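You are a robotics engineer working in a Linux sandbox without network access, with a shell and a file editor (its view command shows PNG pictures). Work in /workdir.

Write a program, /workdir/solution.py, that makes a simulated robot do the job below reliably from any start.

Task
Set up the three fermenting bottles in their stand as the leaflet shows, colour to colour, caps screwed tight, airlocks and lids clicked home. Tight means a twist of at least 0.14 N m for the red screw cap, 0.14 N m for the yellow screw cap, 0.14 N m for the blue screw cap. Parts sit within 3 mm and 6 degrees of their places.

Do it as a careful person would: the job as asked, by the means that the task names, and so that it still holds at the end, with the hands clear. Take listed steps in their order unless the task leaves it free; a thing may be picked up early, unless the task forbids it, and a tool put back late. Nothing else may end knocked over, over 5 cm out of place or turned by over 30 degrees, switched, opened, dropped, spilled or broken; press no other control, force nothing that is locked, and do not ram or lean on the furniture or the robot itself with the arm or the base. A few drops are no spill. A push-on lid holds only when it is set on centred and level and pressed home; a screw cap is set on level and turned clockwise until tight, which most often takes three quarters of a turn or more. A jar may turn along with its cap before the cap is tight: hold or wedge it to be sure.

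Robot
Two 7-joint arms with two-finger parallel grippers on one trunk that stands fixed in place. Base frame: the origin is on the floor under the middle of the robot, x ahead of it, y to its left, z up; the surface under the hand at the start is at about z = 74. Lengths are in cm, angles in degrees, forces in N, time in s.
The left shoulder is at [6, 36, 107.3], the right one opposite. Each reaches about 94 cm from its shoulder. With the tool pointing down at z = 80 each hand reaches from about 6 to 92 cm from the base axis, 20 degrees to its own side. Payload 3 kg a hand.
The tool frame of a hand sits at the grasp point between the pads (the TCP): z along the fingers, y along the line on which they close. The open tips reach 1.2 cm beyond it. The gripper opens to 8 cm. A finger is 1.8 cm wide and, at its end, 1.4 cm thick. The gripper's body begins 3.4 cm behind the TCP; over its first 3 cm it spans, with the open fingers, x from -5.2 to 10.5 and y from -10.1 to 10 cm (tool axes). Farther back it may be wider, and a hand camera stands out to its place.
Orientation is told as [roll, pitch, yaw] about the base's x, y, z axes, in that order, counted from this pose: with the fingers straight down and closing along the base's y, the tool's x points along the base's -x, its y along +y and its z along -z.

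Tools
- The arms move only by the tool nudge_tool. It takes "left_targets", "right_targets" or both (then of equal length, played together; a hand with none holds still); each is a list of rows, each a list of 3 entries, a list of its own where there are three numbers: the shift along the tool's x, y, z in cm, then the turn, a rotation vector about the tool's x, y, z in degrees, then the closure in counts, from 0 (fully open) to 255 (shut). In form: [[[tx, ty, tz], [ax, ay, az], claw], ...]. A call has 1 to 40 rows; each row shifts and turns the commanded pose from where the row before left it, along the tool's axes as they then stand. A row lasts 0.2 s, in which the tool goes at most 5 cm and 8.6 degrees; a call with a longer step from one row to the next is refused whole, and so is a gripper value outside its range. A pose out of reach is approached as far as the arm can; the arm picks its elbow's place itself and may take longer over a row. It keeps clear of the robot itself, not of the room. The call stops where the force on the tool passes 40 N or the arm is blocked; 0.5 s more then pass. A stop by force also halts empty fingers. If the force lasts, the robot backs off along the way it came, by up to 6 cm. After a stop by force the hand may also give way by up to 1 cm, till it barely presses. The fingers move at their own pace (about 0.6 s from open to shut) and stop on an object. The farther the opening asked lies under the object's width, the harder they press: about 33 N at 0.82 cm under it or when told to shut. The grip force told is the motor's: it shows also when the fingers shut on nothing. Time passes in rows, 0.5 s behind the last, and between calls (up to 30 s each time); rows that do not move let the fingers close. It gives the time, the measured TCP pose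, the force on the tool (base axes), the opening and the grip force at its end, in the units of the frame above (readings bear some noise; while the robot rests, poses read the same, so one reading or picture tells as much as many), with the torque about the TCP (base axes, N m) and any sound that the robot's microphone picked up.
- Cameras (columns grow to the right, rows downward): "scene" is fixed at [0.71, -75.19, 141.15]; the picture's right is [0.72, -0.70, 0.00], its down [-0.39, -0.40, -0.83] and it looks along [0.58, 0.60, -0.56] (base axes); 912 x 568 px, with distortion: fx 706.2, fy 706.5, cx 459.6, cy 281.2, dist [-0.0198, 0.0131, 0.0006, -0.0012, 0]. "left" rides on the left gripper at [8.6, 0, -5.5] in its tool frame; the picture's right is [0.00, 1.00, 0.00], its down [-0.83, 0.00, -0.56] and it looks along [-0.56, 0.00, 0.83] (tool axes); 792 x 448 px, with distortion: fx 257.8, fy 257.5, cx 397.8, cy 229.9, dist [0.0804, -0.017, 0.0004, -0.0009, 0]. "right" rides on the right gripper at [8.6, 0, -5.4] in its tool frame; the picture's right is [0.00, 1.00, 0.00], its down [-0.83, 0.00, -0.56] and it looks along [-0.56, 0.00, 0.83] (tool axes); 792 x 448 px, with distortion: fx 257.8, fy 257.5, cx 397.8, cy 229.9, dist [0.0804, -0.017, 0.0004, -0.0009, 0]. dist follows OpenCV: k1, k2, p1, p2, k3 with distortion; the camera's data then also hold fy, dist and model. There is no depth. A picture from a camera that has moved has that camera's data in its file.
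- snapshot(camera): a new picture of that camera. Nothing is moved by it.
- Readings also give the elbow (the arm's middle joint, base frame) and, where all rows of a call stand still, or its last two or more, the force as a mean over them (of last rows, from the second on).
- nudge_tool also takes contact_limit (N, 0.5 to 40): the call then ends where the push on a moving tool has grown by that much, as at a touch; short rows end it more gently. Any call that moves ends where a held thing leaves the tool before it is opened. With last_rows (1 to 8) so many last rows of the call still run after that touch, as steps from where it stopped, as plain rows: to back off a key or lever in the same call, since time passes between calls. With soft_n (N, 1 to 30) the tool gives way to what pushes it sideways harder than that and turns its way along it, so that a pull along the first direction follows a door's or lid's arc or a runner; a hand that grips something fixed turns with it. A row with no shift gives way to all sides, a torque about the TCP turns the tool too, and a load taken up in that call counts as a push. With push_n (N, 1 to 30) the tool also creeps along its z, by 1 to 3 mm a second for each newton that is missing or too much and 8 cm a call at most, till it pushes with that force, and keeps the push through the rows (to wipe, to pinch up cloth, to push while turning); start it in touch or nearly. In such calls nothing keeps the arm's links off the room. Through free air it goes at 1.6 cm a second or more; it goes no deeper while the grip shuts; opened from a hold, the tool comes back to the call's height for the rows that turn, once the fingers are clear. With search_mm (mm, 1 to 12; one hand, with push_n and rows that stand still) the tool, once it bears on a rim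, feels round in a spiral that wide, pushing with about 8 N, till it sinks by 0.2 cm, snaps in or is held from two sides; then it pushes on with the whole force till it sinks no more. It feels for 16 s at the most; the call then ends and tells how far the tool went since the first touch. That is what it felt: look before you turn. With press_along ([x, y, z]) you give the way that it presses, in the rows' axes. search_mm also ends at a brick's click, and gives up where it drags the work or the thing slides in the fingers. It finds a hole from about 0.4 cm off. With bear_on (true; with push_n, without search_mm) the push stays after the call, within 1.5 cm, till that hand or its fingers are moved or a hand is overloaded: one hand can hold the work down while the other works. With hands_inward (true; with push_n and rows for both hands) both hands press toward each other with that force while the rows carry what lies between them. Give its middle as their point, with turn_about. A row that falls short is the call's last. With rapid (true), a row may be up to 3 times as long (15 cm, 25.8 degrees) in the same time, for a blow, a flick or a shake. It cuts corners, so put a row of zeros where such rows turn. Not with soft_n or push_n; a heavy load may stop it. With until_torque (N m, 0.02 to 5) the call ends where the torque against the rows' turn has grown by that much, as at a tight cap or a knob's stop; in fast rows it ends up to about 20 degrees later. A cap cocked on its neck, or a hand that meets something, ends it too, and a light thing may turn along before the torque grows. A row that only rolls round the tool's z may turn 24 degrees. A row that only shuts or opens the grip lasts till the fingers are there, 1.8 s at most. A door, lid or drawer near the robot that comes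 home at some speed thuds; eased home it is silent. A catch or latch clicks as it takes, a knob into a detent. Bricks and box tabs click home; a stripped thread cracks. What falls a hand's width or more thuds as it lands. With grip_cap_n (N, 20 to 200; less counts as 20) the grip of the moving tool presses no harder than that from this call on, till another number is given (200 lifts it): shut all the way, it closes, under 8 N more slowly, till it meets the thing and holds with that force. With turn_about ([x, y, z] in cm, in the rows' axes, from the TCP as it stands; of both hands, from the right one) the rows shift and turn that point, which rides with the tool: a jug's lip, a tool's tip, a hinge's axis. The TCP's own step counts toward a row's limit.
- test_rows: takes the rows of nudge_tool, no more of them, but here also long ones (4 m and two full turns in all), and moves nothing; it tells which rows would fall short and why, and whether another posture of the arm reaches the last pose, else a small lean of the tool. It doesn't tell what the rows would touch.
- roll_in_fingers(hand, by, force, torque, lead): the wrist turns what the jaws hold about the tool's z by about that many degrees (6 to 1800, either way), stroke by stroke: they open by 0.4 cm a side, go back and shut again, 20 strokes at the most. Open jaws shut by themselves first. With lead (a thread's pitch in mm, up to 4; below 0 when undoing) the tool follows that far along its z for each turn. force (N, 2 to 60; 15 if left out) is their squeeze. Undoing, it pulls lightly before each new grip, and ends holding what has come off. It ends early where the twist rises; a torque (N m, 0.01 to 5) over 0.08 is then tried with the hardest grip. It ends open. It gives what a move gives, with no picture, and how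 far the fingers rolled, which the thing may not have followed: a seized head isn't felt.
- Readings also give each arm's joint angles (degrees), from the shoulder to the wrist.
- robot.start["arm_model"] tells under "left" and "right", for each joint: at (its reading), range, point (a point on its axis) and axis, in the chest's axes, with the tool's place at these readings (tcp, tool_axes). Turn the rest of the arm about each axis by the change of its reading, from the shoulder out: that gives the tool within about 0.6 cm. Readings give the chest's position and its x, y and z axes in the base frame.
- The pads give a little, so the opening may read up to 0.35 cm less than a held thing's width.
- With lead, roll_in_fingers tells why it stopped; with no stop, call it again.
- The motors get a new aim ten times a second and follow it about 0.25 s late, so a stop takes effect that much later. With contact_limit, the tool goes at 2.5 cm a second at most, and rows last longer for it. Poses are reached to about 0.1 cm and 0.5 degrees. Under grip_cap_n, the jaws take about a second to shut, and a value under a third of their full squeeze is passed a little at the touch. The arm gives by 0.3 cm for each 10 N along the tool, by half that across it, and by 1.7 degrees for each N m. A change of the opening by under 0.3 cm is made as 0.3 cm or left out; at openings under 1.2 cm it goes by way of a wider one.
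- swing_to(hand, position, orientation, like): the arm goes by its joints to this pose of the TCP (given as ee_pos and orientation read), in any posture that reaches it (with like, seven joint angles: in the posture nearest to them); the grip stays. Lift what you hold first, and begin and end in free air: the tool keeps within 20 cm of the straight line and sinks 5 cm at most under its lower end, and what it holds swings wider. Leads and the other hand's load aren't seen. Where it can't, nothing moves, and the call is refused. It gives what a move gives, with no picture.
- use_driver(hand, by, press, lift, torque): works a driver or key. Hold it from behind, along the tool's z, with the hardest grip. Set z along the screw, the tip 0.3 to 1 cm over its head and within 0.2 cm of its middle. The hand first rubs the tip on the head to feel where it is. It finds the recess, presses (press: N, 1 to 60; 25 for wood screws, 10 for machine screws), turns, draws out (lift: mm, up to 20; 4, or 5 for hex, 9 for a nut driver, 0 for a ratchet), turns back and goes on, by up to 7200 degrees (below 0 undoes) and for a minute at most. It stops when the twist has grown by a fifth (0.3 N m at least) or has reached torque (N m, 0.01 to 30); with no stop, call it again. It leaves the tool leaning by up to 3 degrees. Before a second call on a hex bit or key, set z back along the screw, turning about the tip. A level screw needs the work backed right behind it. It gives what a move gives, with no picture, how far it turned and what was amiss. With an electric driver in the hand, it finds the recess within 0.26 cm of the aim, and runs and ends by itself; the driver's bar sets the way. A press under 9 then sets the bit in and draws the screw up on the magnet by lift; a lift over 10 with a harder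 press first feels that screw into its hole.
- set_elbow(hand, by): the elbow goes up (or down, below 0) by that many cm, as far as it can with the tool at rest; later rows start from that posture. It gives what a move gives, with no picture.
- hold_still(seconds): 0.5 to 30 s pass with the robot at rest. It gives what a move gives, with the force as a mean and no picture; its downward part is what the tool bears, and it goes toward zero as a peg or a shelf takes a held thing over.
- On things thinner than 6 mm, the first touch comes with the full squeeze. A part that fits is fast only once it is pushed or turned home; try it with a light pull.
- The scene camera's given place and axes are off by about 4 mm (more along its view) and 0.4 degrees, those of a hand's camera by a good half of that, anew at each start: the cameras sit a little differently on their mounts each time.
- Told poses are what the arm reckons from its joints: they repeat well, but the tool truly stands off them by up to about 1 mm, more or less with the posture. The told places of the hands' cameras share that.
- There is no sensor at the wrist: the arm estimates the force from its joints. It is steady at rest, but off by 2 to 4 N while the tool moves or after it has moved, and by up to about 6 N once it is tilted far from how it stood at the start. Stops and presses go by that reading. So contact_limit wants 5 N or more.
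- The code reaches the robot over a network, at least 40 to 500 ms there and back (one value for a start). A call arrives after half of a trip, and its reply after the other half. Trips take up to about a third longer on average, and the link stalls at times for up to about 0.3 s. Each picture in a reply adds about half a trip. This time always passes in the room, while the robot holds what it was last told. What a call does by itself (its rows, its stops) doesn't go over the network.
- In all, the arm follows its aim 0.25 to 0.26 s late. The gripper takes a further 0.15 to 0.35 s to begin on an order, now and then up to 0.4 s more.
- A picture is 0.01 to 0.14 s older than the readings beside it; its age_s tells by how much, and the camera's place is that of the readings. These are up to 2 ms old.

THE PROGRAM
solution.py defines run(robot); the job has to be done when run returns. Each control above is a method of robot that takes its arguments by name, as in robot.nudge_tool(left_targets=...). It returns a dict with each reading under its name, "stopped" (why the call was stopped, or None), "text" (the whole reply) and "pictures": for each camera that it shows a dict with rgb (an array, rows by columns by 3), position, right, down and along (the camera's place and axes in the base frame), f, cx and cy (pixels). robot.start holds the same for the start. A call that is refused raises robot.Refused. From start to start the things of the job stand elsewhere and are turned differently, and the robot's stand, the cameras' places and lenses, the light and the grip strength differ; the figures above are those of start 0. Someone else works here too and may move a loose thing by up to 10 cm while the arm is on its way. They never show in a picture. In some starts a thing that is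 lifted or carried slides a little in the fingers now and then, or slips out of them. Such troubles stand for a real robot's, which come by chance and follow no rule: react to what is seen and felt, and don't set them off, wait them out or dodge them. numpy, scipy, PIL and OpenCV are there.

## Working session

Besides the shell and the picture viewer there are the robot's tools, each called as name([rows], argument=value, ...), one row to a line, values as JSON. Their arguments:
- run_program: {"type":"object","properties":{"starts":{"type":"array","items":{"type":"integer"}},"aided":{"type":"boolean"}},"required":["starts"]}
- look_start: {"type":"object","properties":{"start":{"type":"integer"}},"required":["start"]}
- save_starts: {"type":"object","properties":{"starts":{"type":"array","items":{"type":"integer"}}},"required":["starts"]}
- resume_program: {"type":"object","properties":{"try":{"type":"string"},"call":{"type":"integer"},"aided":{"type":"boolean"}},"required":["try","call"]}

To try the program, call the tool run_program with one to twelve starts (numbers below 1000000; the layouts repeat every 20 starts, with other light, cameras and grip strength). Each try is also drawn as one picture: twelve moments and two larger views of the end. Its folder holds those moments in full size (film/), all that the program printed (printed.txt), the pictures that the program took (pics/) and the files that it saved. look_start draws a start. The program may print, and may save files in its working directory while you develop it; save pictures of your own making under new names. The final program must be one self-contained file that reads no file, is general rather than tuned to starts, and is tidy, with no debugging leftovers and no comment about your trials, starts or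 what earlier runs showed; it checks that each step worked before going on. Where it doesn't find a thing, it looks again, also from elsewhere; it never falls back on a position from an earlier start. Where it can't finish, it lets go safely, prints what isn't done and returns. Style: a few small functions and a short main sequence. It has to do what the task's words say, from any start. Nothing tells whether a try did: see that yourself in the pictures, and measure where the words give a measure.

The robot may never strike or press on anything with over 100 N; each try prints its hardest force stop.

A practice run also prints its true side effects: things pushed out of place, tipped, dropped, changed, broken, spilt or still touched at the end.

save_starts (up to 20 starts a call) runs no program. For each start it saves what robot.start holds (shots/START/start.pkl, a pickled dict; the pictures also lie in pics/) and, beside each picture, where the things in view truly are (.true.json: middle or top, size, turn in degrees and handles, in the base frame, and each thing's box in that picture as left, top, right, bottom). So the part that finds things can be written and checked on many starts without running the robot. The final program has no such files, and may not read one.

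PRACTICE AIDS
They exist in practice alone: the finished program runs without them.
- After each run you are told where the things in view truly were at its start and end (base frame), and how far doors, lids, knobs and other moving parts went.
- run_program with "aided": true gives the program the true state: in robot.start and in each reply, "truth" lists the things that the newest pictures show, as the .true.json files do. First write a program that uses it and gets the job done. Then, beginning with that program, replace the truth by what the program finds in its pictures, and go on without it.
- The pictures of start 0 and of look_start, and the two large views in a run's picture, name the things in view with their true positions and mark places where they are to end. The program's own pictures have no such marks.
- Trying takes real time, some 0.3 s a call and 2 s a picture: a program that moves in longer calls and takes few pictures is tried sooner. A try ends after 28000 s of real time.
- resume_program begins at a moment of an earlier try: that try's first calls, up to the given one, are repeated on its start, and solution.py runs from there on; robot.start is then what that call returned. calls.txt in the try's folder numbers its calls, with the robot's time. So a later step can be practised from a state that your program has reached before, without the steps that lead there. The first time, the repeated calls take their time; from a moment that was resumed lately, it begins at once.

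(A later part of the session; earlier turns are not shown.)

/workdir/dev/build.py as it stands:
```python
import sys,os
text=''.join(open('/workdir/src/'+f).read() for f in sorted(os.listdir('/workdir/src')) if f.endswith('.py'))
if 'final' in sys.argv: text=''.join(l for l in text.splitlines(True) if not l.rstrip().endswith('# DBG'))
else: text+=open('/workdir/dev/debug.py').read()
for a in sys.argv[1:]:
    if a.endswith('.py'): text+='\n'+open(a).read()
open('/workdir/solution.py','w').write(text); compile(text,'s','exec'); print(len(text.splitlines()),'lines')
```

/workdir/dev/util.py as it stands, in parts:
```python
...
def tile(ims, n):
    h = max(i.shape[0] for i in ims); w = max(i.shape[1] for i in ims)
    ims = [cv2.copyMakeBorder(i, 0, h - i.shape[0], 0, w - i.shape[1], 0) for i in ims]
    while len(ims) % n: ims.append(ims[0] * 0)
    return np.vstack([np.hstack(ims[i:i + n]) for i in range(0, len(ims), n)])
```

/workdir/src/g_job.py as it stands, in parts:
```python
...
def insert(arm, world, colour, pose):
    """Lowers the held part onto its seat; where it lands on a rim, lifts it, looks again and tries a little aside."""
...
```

View /tmp/a.png

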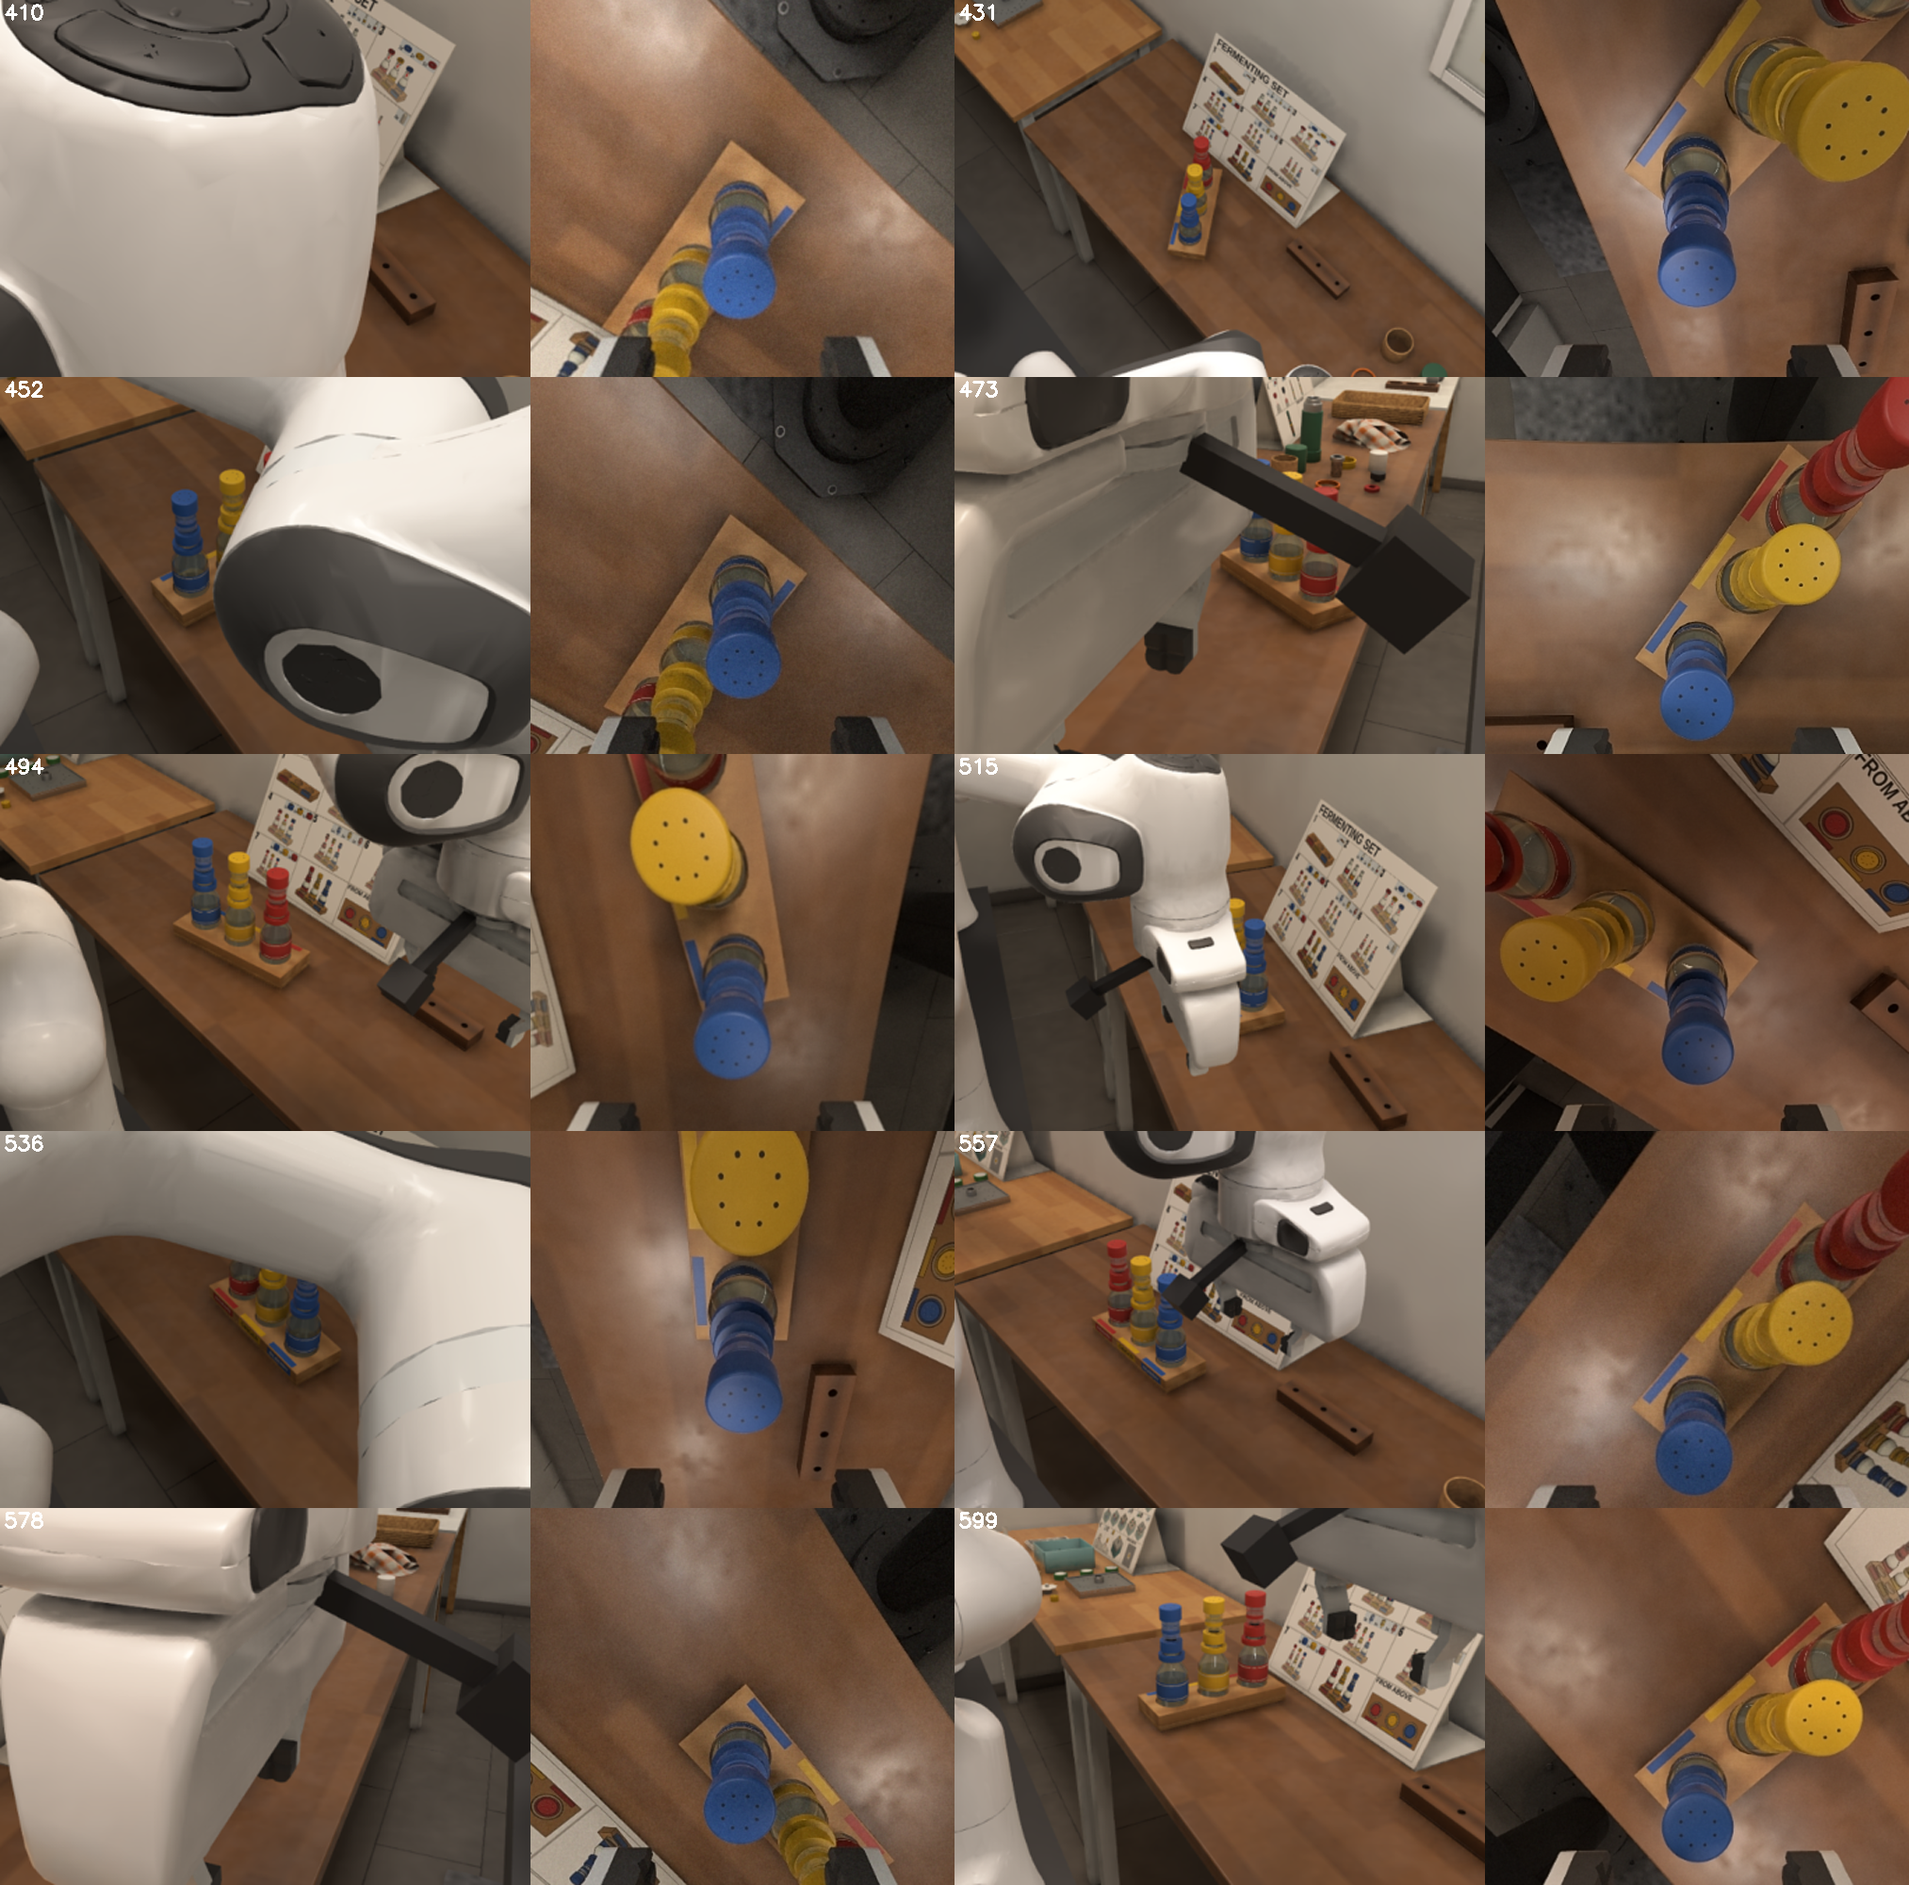

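```bash
cd /workdir && export OMP_NUM_THREADS=1 && python - <<'E'
import sys,glob,cv2,numpy as np
sys.path.insert(0,'dev')
from util import tile
fs=sorted(glob.glob('runs/032_start536/pics/*.png'),key=lambda f:int(f.split('/')[-1].split('_')[0]))
fs=[f for f in fs if 76<=int(f.split('/')[-1].split('_')[0])<=185][:12]
ims=[]
for f in fs:
    im=cv2.imread(f)[:,100:700].copy(); cv2.putText(im,f.split('/')[-1],(4,20),0,.7,(255,255,255),2); ims.append(im)
cv2.imwrite('/tmp/a.png',tile(ims,3))
E
grep -n -E "snapshot" runs/032_start536/calls.txt | sed -n 20,36p; grep -v -E "nudge_tool$|test_rows$|snapshot$|swing_to$" runs/032_start515/calls.txt | head; grep -n -B14 -A3 "in the way" runs/02[89]_*/log.txt | sed -E 's/ +/ /g; s/np\.[A-Za-z0-9_]+//g' | cut -c1-220 | head -90
```

```text
62:62 92.3 s snapshot
65:65 96.2 s snapshot
68:68 100.1 s snapshot
77:77 155.1 s snapshot
101:101 206.2 s snapshot
111:111 221.5 s snapshot
116:116 227.3 s snapshot
121:121 233.3 s snapshot
126:126 239.4 s snapshot
131:131 245.4 s snapshot
136:136 251.5 s snapshot
141:141 257.4 s snapshot
146:146 263.3 s snapshot
168:168 297.5 s snapshot
170:170 300.3 s snapshot
172:172 303.1 s snapshot
174:174 306.4 s snapshot
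runs/028_start135/log.txt-837- #710 1261.4 l [ 40.51 41.44 108.08 0. -0.1 -120. ] miss [0.18 0.04 0.08] F [ 1.7 -3.8 -0.2] w 5.28 J [ -30 -39 19 151 13 66 -140] 
runs/028_start135/log.txt-838- #711 1265.0 l [ 32.28 64.16 109.92 -0.2 0.3 0. ] miss [ 0.28 0.16 -0.08] F [ 2. -2.8 0.9] w 5.28 J [-73 -32 23 144 13 68 -58] 
runs/028_start135/log.txt-839- #712 1265.8 l [ 31.99 63.98 110.05 0.2 -0.1 -0.2 ] miss [-0.01 -0.02 0.05] F [ 1.4 -3. 1. ] w 5.28 J [-72 -34 22 144 13 67 -59] 
runs/028_start135/log.txt-840- #713 1268.2 l [ 31.98 64. 110. 0.1 -0.2 0. ] miss [-0.02 -0. -0. ] F [ 1.4 -1.3 0.5] w 5.28 w J [-16 -35 -28 144 -17 68 -33] 
runs/028_start135/log.txt-841- #714 1269.0 r [ 31.97 -63.99 110. -0.1 0. 0.1 ] miss [-0.03 0.01 0. ] F [0. 1.3 0.3] w 4.22 w J [-16 -35 -27 144 -16 68 -33] 
runs/028_start135/log.txt-842-SHIFT blue airlock [ 63.98 -42.29 75.5 ] right [ 63.98 -42.29 75.5 0. 0. -10. ] 6.661854313051596
runs/028_start135/log.txt-843- #716 1270.5 r [ 31.97 -63.99 110. -0.1 0. 0.1 ] miss [0. 0. 0.] F [-0.3 1.1 0.4] w 7.32 J [-16 -35 -27 144 -16 68 -33] 
runs/028_start135/log.txt-844- #718 1276.4 r [ 50.06 -42.34 99.08 0. 0.2 -10. ] miss [ 0.06 -0.05 0.08] F [-0.9 2.9 0. ] w 7.32 J [ -1 -11 -7 144 -2 47 3] 
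runs/028_start135/log.txt-845- #719 1280.8 r [ 63.94 -42.33 81.64 0.1 0.2 -10. ] miss [-0.04 -0.04 0.14] F [-0.7 1.8 0.9] w 7.32 J [ -2 29 -5 119 4 32 1] 
runs/028_start135/log.txt-846- picture 102
runs/028_start135/log.txt-847-FIT blue airlock moved [-0.04 0.17 0. ] score 1.76 axis [-0.17 -0.98 0. ] [-0.22 -0.98 -0. ] ?
runs/028_start135/log.txt-848- #721 1281.7 r [ 63.95 -42.24 80.55 0.1 0.1 -12.8 ] miss [ 0.01 -0.12 0.05] F [-2.7 -0.5 1. ] w 7.32 J [ -1 31 -5 119 5 30 3] 
runs/028_start135/log.txt-849- #722 1284.2 r [ 63.9 -42.12 77.79 0.2 0.1 -12.7 ] miss [-0.04 0. 2.29] F [-0.4 0.9 1.1] w 7.32 c J [ -1 34 -4 118 6 28 3] stopped in row 9 (right hand): the force on the tool changed by as 
runs/028_start135/log.txt-850- #723 1285.2 r [ 63.9 -42.11 77.79 0.2 0.1 -12.7 ] miss [-0.04 0.01 2.29] F [-1.4 1. 2. ] w 7.32 c J [ -1 34 -4 118 6 28 3] stopped in row 2 (right hand): the force on the tool changed by as
runs/028_start135/log.txt:851:FAILED something is in the way of the blue airlock
runs/028_start135/log.txt-852- #724 1286.3 l [ 32. 64. 110. 0.1 -0.3 0. ] miss [0.02 0. 0. ] F [ 1.5 -2.3 2.3] w 6.48 J [-16 -35 -28 144 -17 68 -33] 
runs/028_start135/log.txt-853- #725 1287.1 l [ 31.99 64. 110. 0.1 -0.3 0. ] miss [0.01 0. 0. ] F [ 1.5 -2.3 2.3] w 6.48 J [-16 -35 -28 144 -17 68 -33] 
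runs/028_start135/log.txt-854- #726 1288.0 r [ 63.91 -42.12 77.79 0.1 0.1 -12.7 ] miss [-0.03 0. 0. ] F [-0.9 1.2 1.5] w 7.99 J [ -1 34 -4 118 6 28 3] 
--
runs/028_start135/log.txt-883- #756 1322.5 r [ 31.94 -64.07 110.01 0.1 0. 0.3 ] miss [-0.06 -0.07 0.01] F [-0.7 3.3 -0.8] w 7.99 J [-28 -32 -18 144 -10 67 -39] 
runs/028_start135/log.txt-884-STAND Stand(top=array([ 57.3 , -12.03, 77. ]), yaw=(-85.97165680311853), score=0.6448439111110826) Stand(top=array([ 57.31, -11.79, 77. ]), yaw=(-85.61776902752503), score=0.0)
runs/028_start135/log.txt-885-CONTRAST 0.68
runs/028_start135/log.txt-886-CONTRAST 0.1
runs/028_start135/log.txt-887-LOOSE [('red lid', [64.1, 12.0, 75.0], , (1.2)), ('blue lid', [42.9, -10.6, 75.0], , (1.19)), ('blue airlock', [64.0, -42.2, 75.5], , (1.17)), ('yellow lid', [67.5, -30.8, 75.0], , (1.14)), 
runs/028_start135/log.txt-888-SHIFT blue airlock [ 63.96 -42.22 75.5 ] right [ 63.96 -42.22 75.5 0. 0. 167.33] 8.992367730284158
runs/028_start135/log.txt-889- #758 1340.0 r [ 32.03 -64.03 110.04 0. 0.2 0.2 ] miss [ 0.05 -0.01 0.04] F [-1. 2.2 0.9] w 7.3 J [-28 -32 -17 144 -10 67 -39] 
runs/028_start135/log.txt-890- #760 1347.5 r [ 60.03 -42.26 99.09 0.1 -0.2 167.4 ] miss [ 0.03 -0.04 0.09] F [-0.4 3.6 0.4] w 7.3 J [ 12 5 -19 125 2 50 -176] 
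runs/028_start135/log.txt-891- #761 1351.1 r [ 63.99 -42.25 81.49 0.1 -0.1 167.2 ] miss [ 0.03 -0.03 -0.01] F [0. 1.3 1.1] w 7.3 J [ 6 30 -12 119 11 32 -181] 
runs/028_start135/log.txt-892- picture 113
runs/028_start135/log.txt-893-FIT blue airlock moved [-0.14 0.03 -0. ] score 1.59 axis [-0.22 -0.98 -0. ] [-0.24 -0.97 0. ] ?
runs/028_start135/log.txt-894- #763 1352.0 r [ 63.83 -42.22 80.53 0.1 -0.2 166.4 ] miss [ 0.01 -0.03 0.03] F [-2.4 -0.3 1.4] w 7.3 J [ 6 31 -12 119 12 31 -181] 
runs/028_start135/log.txt-895- #764 1354.5 r [ 63.82 -42.17 77.79 -0.2 -0.1 166.6 ] miss [0. 0.02 2.29] F [-1.2 -0.1 0.6] w 7.3 c J [ 6 35 -11 118 14 28 -182] stopped in row 9 (right hand): the force on the tool changed 
runs/028_start135/log.txt-896- #765 1355.5 r [ 63.83 -42.15 77.78 -0.3 -0.1 166.6 ] miss [0.01 0.04 2.28] F [-1.9 1.7 3.2] w 7.32 c J [ 6 35 -11 118 14 28 -182] stopped in row 2 (right hand): the force on the tool change
runs/028_start135/log.txt:897:FAILED something is in the way of the blue airlock
runs/028_start135/log.txt-898- #766 1357.0 l [ 32.05 64. 110.02 0. 0.1 0.1 ] miss [0.03 0.01 0.03] F [ 1.1 -3. -1. ] w 7.97 J [-25 -33 -20 144 -12 67 -37] 
runs/028_start135/log.txt-899- #767 1357.8 l [ 32.06 63.99 110.02 0. 0.1 0.1 ] miss [0.04 0. 0.03] F [ 1.2 -3. -1. ] w 7.97 J [-25 -33 -20 144 -12 67 -37] 
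runs/028_start135/log.txt-900- #768 1358.8 r [ 63.81 -42.18 77.78 -0.2 -0.1 166.6 ] miss [-0.01 0.01 0. ] F [-1.5 1.8 2.1] w 7.99 J [ 6 35 -11 118 14 28 -182] 
--
runs/029_start173/log.txt-582-SITS yellow airlock 0.69 0.75 [-0. 0.02 0.03] ?
runs/029_start173/log.txt-583- #473 858.7 l [ 32. 64. 110. 0.1 0.2 0. ] miss [-0. 0. 0.] F [-2.3 0.3 -0.7] w 5.98 w J [-16 -35 -27 144 -16 68 -33] 
runs/029_start173/log.txt-584-SHIFT red airlock [ 57.56 -42.65 75.5 ] right [ 57.21 -43.25 75.7 0. 36. -120. ] 8.470349078357035
runs/029_start173/log.txt-585- #475 860.8 r [ 46.43 -12.76 96.53 0.2 -54.3 100.1 ] miss [-0.05 0.01 -0.04] F [ 1.2 -0.1 -1.3] w 4.23 J [ -7 -1 21 143 69 61 -135] 
runs/029_start173/log.txt-586- #477 863.8 r [ 46.43 -12.83 103.96 0.2 -54.2 100. ] miss [-0.05 -0.06 -0.04] F [ 1.4 -0.2 0.7] w 4.23 J [ -7 -10 19 142 66 68 -126] 
runs/029_start173/log.txt-587- #478 865.1 r [ 50.01 -22.93 104.01 0.1 -54.3 100.1 ] miss [-0.05 -0. 0.01] F [0.9 0.1 0.3] w 4.23 J [ -13 -5 11 136 56 76 -130] 
runs/029_start173/log.txt-588- #479 868.3 r [ 53.69 -33.15 103.94 -0.3 35.9 99.6 ] miss [ 0.05 -0.06 -0.06] F [-0.4 1.3 0.4] w 4.23 J [-23 -9 37 135 -36 60 -66] 
runs/029_start173/log.txt-589- #480 874.6 r [ 57.28 -43.33 103.94 0. 36.5 -120. ] miss [ 0.07 -0.08 -0.06] F [1.9 0. 0.7] w 4.23 J [-36 -5 18 133 48 54 72] 
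runs/029_start173/log.txt-590- #481 879.1 r [ 57.3 -43.17 81.65 -0.1 36. -119.7 ] miss [ 0.09 0.08 -0.05] F [ 1.3 -0.2 0.8] w 4.23 J [-36 24 23 133 62 30 48] 
runs/029_start173/log.txt-591- picture 59
runs/029_start173/log.txt-592-FIT red airlock moved [-0.05 0.11 0. ] score 1.79 axis [-0.5 -0.87 0. ] [-0.41 -0.91 -0. ] ?
runs/029_start173/log.txt-593- #483 880.7 r [ 57.29 -43.18 80.61 -0.1 36. -114.5 ] miss [ 0.06 -0. -0.09] F [1.8 1.2 1.3] w 4.23 J [-36 26 22 131 57 32 47] 
runs/029_start173/log.txt-594- #484 883.4 r [ 57.3 -43.17 77.7 0. 36. -114.5 ] miss [0.07 0.01 2. ] F [ 0.1 -0.8 1.6] w 4.23 c J [-36 31 22 129 59 29 44] stopped in row 10 (right hand): the force on the tool changed by a
runs/029_start173/log.txt-595- #485 884.6 r [ 57.34 -43.19 77.66 0.3 36. -114.3 ] miss [ 0.11 -0.01 1.96] F [ 0. -0.5 1.2] w 4.23 c J [-36 31 22 129 59 29 43] stopped in row 3 (right hand): the force on the tool changed 
runs/029_start173/log.txt:596:FAILED something is in the way of the red airlock
runs/029_start173/log.txt-597- #486 886.0 l [ 31.99 64. 110. 0.1 0.2 0. ] miss [-0.01 0. 0. ] F [-1.5 0.7 -1.1] w 7.17 J [-16 -35 -27 144 -16 68 -33] 
runs/029_start173/log.txt-598- #487 886.9 l [ 31.99 64. 110. 0.1 0.2 0. ] miss [-0.01 0. 0. ] F [-1.6 0.7 -1. ] w 7.17 J [-16 -35 -27 144 -16 68 -33] 
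runs/029_start173/log.txt-599- #488 888.4 r [ 57.33 -43.17 77.67 0.2 36. -114.3 ] miss [0.1 0.01 0.01] F [-0.3 0. 1. ] w 5.42 J [-36 31 22 129 59 29 43] 
```

View /tmp/a.png

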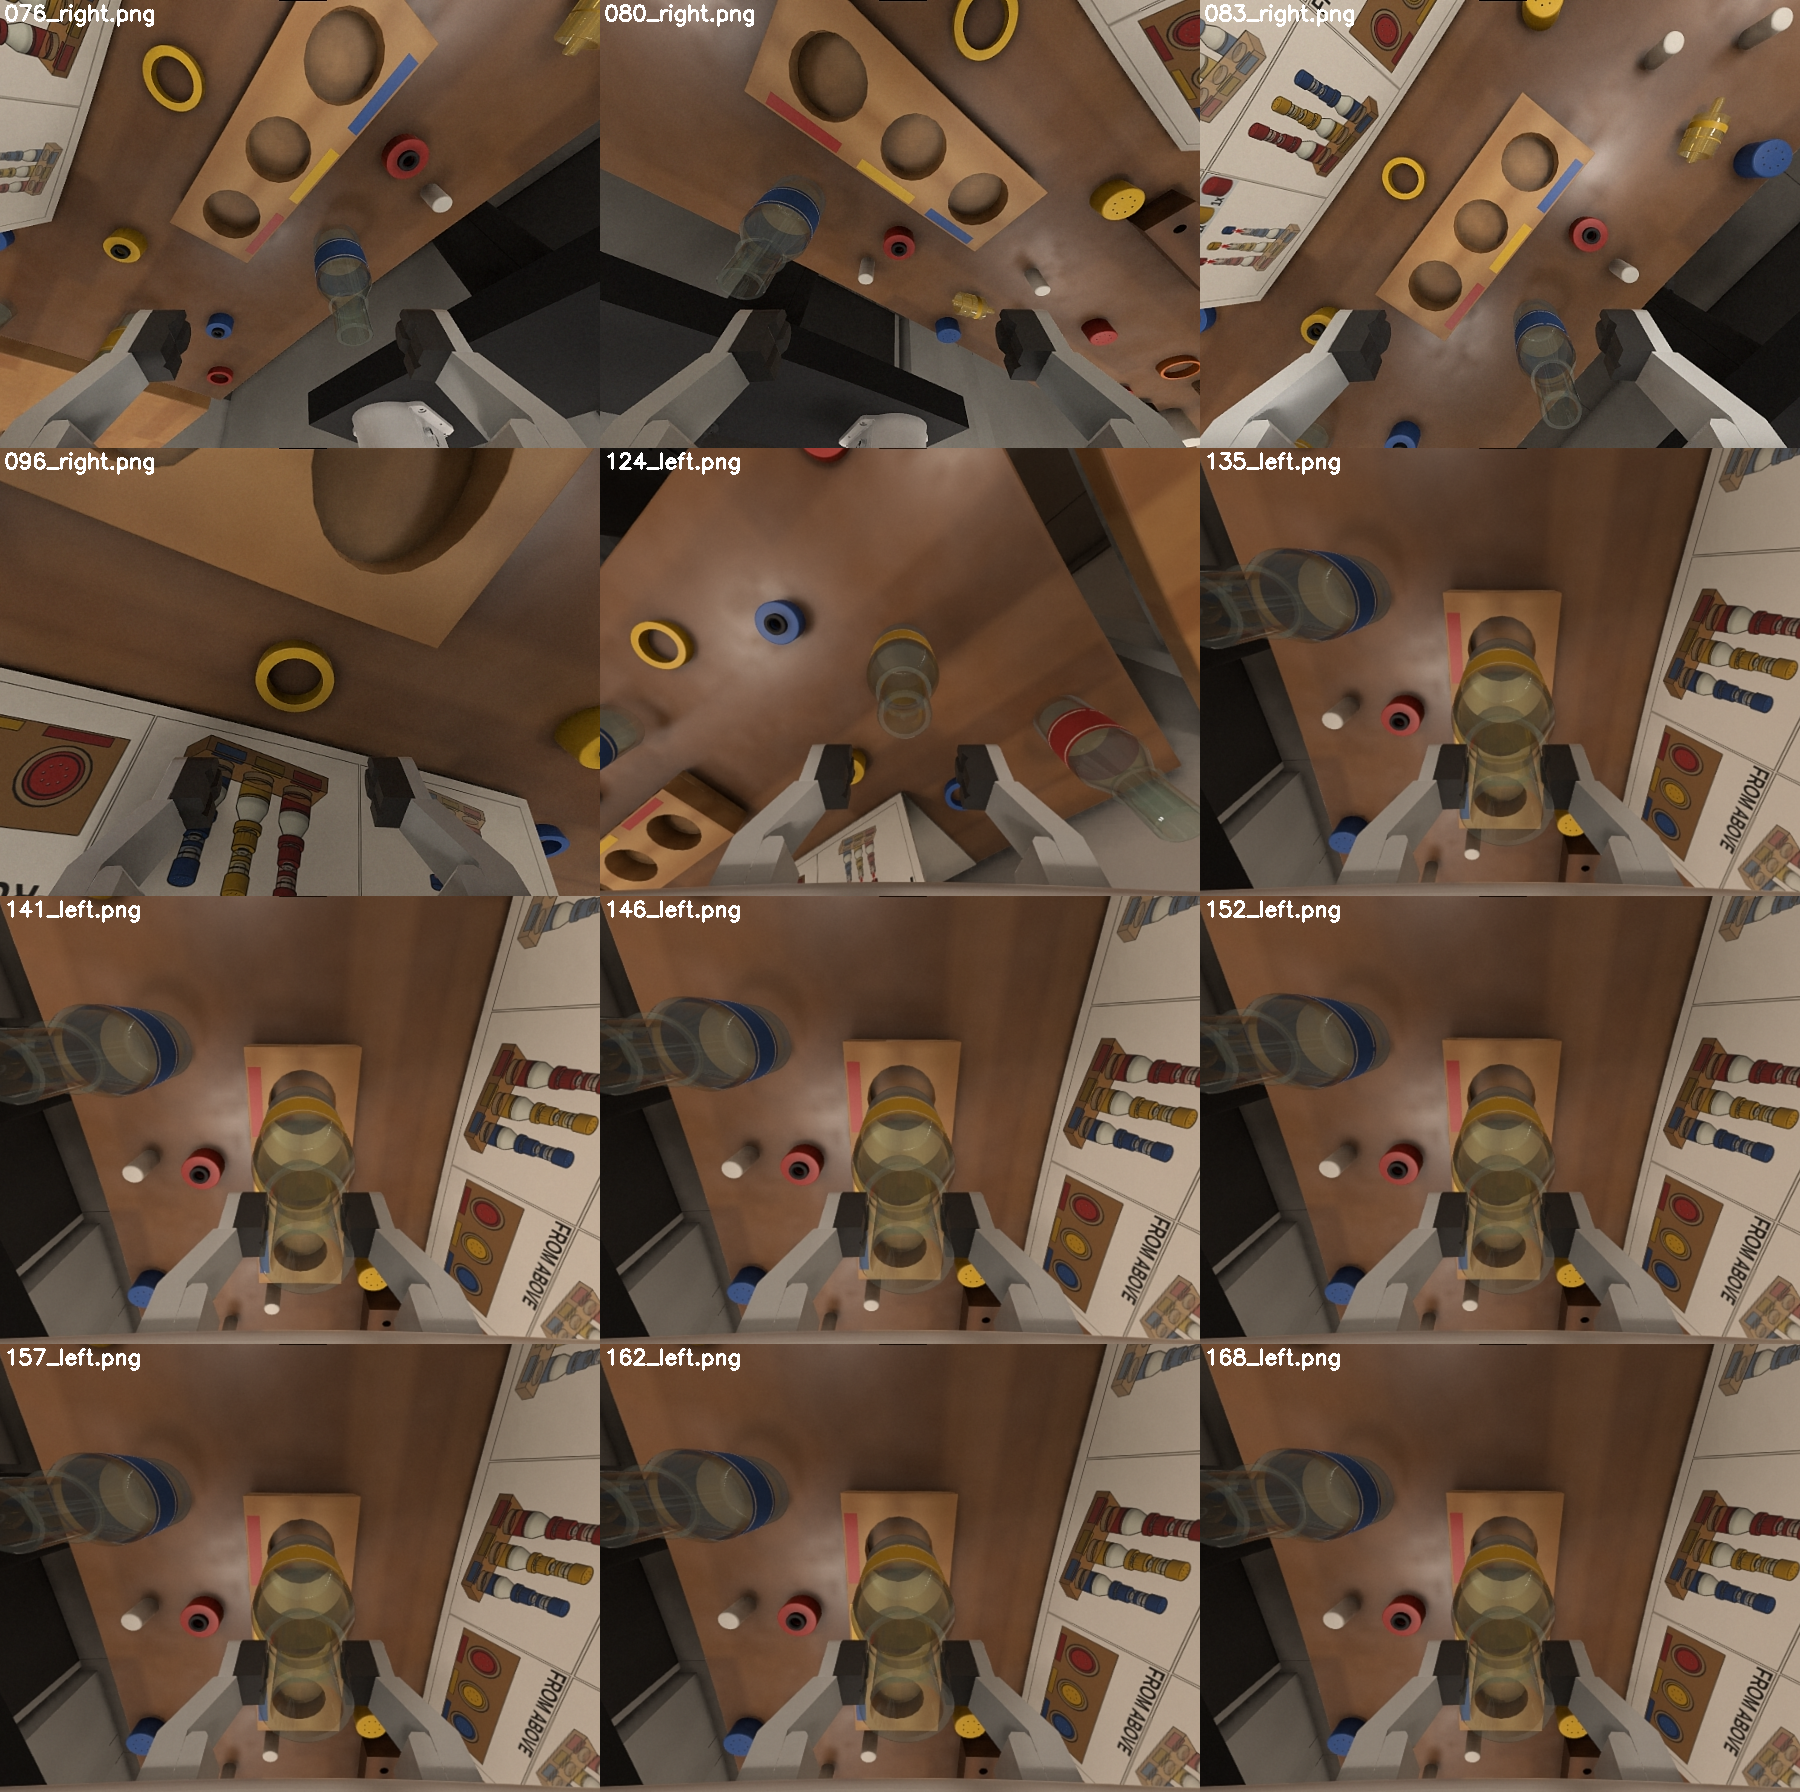

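```bash
cd /workdir && python dev/build.py && cat dev/debug.py | head -120
```

```text
1536 lines


import pickle, time
np.set_printoptions(precision=2, suppress=True, linewidth=250)
LOG = open('log.txt', 'w'); KEPT = []; STATE = dict(truth=[], tag=None, time=0)
NAMES = {'bottle': 'brew bottle', 'ring': 'neck ring', 'cap': 'screw cap', 'airlock': 'airlock', 'lid': 'vented lid'}
def log(*a): print(*a, file=LOG, flush=True)
class Spy:
    def __init__(s, robot): s.robot = robot; s.start = robot.start; s.Refused = robot.Refused; s.n = 0
    def __getattr__(s, name):
        def call(**k):
            r = getattr(s.robot, name)(**k); s.n += 1; STATE['n'] = s.n
            if 'truth' in r: STATE['truth'] = r['truth']
            STATE['time'] = r.get('time_s', STATE['time']); return r
        return call
def true_of(part):
    name = 'airlock bell' if part.kind == 'bell' else f'{part.colour} {NAMES[part.kind]}'
    T = [t for t in STATE['truth'] if t['name'] == name]
    return min(T, key=lambda t: np.linalg.norm(t['centre'] - part.centre), default=None)
def err(part):
    t = true_of(part)
    return '?' if t is None else f"true-est {t['centre'] - part.centre} tilt {t['tilt']} yaw {t['yaw']}"
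def show(arm, pose, options):
    r = arm.reply
    extra = {k: v for k, v in r.items() if not k.startswith(('left', 'right', 'chest', 'stop')) and k not in ('text', 'truth', 'pictures', 'time_s')}
    log(f"   #{STATE['n']} {r['time_s']} {arm.side[0]}", arm.pose, 'miss', (arm.pose - pose)[:3], 'F', arm.read('wrist_force'), 'w', arm.read('opening'), ''.join(k[0] for k in options), 'J', arm.read('joint angles').round().astype(int), (r['stopped'] or '')[:150], extra or '', err(in_room(arm.pose, arm.held)) if arm.held else '')
def keep(arm, picture, fingers):
    KEPT.append(dict(lens={k: v for k, v in picture.items() if k != 'rgb'}, side=arm.side, fix=arm.camera.fix.copy(), offset=arm.camera.offset.copy(), white=arm.camera.white, fingers=fingers, pose=arm.pose, n=STATE['n'], held=arm.held and dict(vars(arm.held)), tag=STATE['tag'], truth=STATE['truth']))
    STATE['tag'] = None
    log('   picture', len(KEPT) - 1)
def note_fit(tag, part, fine):
    KEPT[-1]['tag'] = (tag, dict(vars(part)))
    log('FIT', part, 'moved', fine.centre - part.centre, 'score', round(fine.score, 2), 'axis', part.axis, fine.axis, err(fine))
def note_held(tag, arm, seat=None):
    STATE['tag'] = (tag, seat and dict(vars(seat)))
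    log(tag.upper(), arm.held or '', err(in_room(arm.pose, arm.held)) if arm.held else '', ('seat ' + err(seat)) if seat else '')
def note_turn(arm, cap, turned=0):
    c, b = true_of(cap), true_of(replace(cap, kind='bottle'))
    log('TURN', cap.colour, turned, 'z', arm.pose[2].round(2), 'F', arm.read('wrist_force'), 'tz', arm.read('ft_torque')[2], *((b['yaw'], (c['yaw'] - b['yaw']) % 360, c['centre'], c['tilt']) if c and b else ()))
def note_loose(world):
    log('LOOSE', [(str(p), p.centre.round(1).tolist(), p.lying, round(p.score, 2)) for p in world.loose])
def note_world(arms, world, seen):
    log('WORLD', world.stand, [round(s.score, 2) for s in seen], [(a.camera.fix, a.camera.offset) for a in arms], world.leaflet.ravel(), world.wall[:, 0], len(world.loose), 'cpu', time.process_time())
    note_loose(world)
    STATE['world'] = dict(stand=(world.stand.top, world.stand.yaw), leaflet=world.leaflet, wall=world.wall, clutter=world.clutter, loose=[(p.kind, p.colour, p.centre, p.axis) for p in world.loose], cams={a.side: (a.camera.fix, a.camera.offset) for a in arms})
def dump():
    log('END', STATE['time'], 'cpu', time.process_time())
    pickle.dump(dict(kept=KEPT, world=STATE.get('world')), open('data.pkl', 'wb'))

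def note_test(arm, poses, answer):
    if f"{arm.side} hand would fall short" in answer: log("   test", arm.side, poses[-1], str(answer[f"{arm.side} hand would fall short"])[:130])
```

run_program(starts=[515,536], aided=false)

```text
start 515: the program ran to its end; ended at 1692 s after 988 calls; force stops 0; side effects: none; picture: runs/033_start515/film.png
truly, at the start (base frame, cm): bottle stand middle [57.3, -11.7, 75.5], turned -86.0 degrees; red brew bottle middle [75.3, 19.6, 80.3], turned -98.0 degrees; red neck ring middle [55.2, 16.4, 74.5], turned -58.0 degrees; airlock bell middle [60.1, -34.2, 75.5], turned 51.0 degrees; yellow brew bottle middle [67.9, 28.7, 80.3], turned 151.0 degrees; yellow neck ring middle [44.1, 29.9, 74.5], turned -179.0 degrees; airlock bell middle [47.5, -41.9, 75.5], turned 77.0 degrees; blue brew bottle middle [52.3, 7.8, 80.3], turned -96.0 degrees; blue neck ring middle [44.7, 11.4, 74.5], turned -65.0 degrees; airlock bell middle [76.5, -46.1, 75.5], turned -42.0 degrees; red screw cap middle [58.1, 29.4, 75.1], turned 104.0 degrees; red airlock middle [54.9, -47.9, 75.5], turned -160.0 degrees; red vented lid middle [67.7, -11.6, 75.0], turned 174.0 degrees; yellow screw cap middle [77.5, 28.2, 75.1], turned 89.0 degrees; yellow airlock middle [74.2, -37.6, 75.5], turned 114.0 degrees; yellow vented lid middle [67.5, -30.6, 75.0], turned -146.0 degrees
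truly, at the end (base frame, cm): bottle stand middle [57.2, -11.8, 75.5], turned -86.0 degrees; red brew bottle middle [56.7, -3.9, 81.3], turned -66.0 degrees; red neck ring middle [56.7, -3.8, 85.2], turned -15.0 degrees; yellow brew bottle middle [57.2, -11.9, 81.3], turned -176.0 degrees; yellow neck ring middle [57.2, -11.8, 85.2], turned -165.0 degrees; blue brew bottle middle [57.8, -19.8, 81.3], turned -66.0 degrees; blue neck ring middle [57.8, -19.7, 85.2], turned -27.0 degrees; airlock bell middle [57.2, -11.9, 91.6], turned -1.0 degrees; red screw cap middle [56.7, -3.9, 87.4], turned -123.0 degrees; red airlock middle [56.7, -3.9, 89.8], turned 76.0 degrees; red vented lid middle [56.7, -3.9, 92.6], turned 85.0 degrees; yellow screw cap middle [57.2, -11.9, 87.4], turned -64.0 degrees; yellow airlock middle [57.2, -11.9, 89.8], turned -52.0 degrees; yellow vented lid middle [57.2, -11.9, 92.6], turned -76.0 degrees; blue screw cap middle [57.8, -19.8, 87.4], turned 57.0 degrees; blue airlock middle [57.8, -19.8, 89.8], turned 55.0 degrees
the fingers missed the red ring; looking again
the yellow cap is tight (0.26 N m)
the red cap is tight (0.27 N m)
the blue cap is tight (0.21 N m)
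something is in the way of the blue airlock; looking again
something is in the way of the blue airlock; looking again
no hand could grasp the blue airlock; looking again

start 536: the program ran to its end; ended at 1583 s after 859 calls; force stops 0; side effects: none; picture: runs/033_start536/film.png
truly, at the start (base frame, cm): bottle stand middle [58.0, 2.9, 75.5], turned -89.0 degrees; red brew bottle middle [74.9, 44.7, 80.3], turned -65.0 degrees; red neck ring middle [42.1, 42.8, 74.5], turned 175.0 degrees; airlock bell middle [54.6, -20.4, 75.5], turned 71.0 degrees; yellow brew bottle middle [58.4, 36.5, 80.3], turned 147.0 degrees; yellow neck ring middle [67.5, 4.2, 74.5], turned 161.0 degrees; airlock bell middle [42.7, -2.6, 75.5], turned 82.0 degrees; blue brew bottle middle [45.9, 8.3, 80.3], turned 76.0 degrees; blue neck ring middle [77.0, 30.8, 74.5], turned 135.0 degrees; airlock bell middle [48.7, -26.8, 75.5], turned 124.0 degrees; red screw cap middle [48.2, -3.3, 75.1], turned -135.0 degrees; red airlock middle [75.4, -25.2, 75.5], turned 75.0 degrees; red vented lid middle [53.7, -36.5, 75.0], turned 142.0 degrees; yellow screw cap middle [65.0, 23.2, 75.1], turned 123.0 degrees; yellow airlock middle [46.3, -17.9, 75.5], turned -70.0 degrees; yellow vented lid middle [66.2, -17.1, 75.0], turned 117.0 degrees
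truly, at the end (base frame, cm): bottle stand middle [58.1, 2.9, 75.5], turned -90.0 degrees; red brew bottle middle [58.1, 11.0, 81.3], turned 17.0 degrees; red neck ring middle [58.2, 11.0, 85.2], turned -27.0 degrees; yellow brew bottle middle [58.2, 2.9, 81.3], turned 162.0 degrees; yellow neck ring middle [58.2, 2.9, 85.2], turned 136.0 degrees; blue brew bottle middle [58.3, -5.1, 81.3], turned 60.0 degrees; blue neck ring middle [58.3, -5.1, 85.2], turned 170.0 degrees; red vented lid middle [58.1, 11.0, 92.6], turned -119.0 degrees; yellow screw cap middle [58.2, 2.9, 87.4], turned -83.0 degrees; yellow vented lid middle [58.2, 2.9, 92.6], turned 137.0 degrees; blue screw cap middle [58.3, -5.1, 87.4], turned 73.0 degrees; blue airlock middle [58.3, -5.1, 89.8], turned -70.0 degrees; blue vented lid middle [58.3, -5.1, 92.6], turned 7.0 degrees; flask stopper middle [46.5, -64.5, 75.1], turned -90.0 degrees; small flask cup middle [48.0, -73.0, 76.4], turned -90.0 degrees; stopper seal middle [46.5, -56.5, 74.6], turned -90.0 degrees
the blue ring has shifted too far in the fingers; looking again
the yellow cap is tight (0.38 N m)
the red cap is tight (0.31 N m)
the blue cap is tight (0.25 N m)
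```

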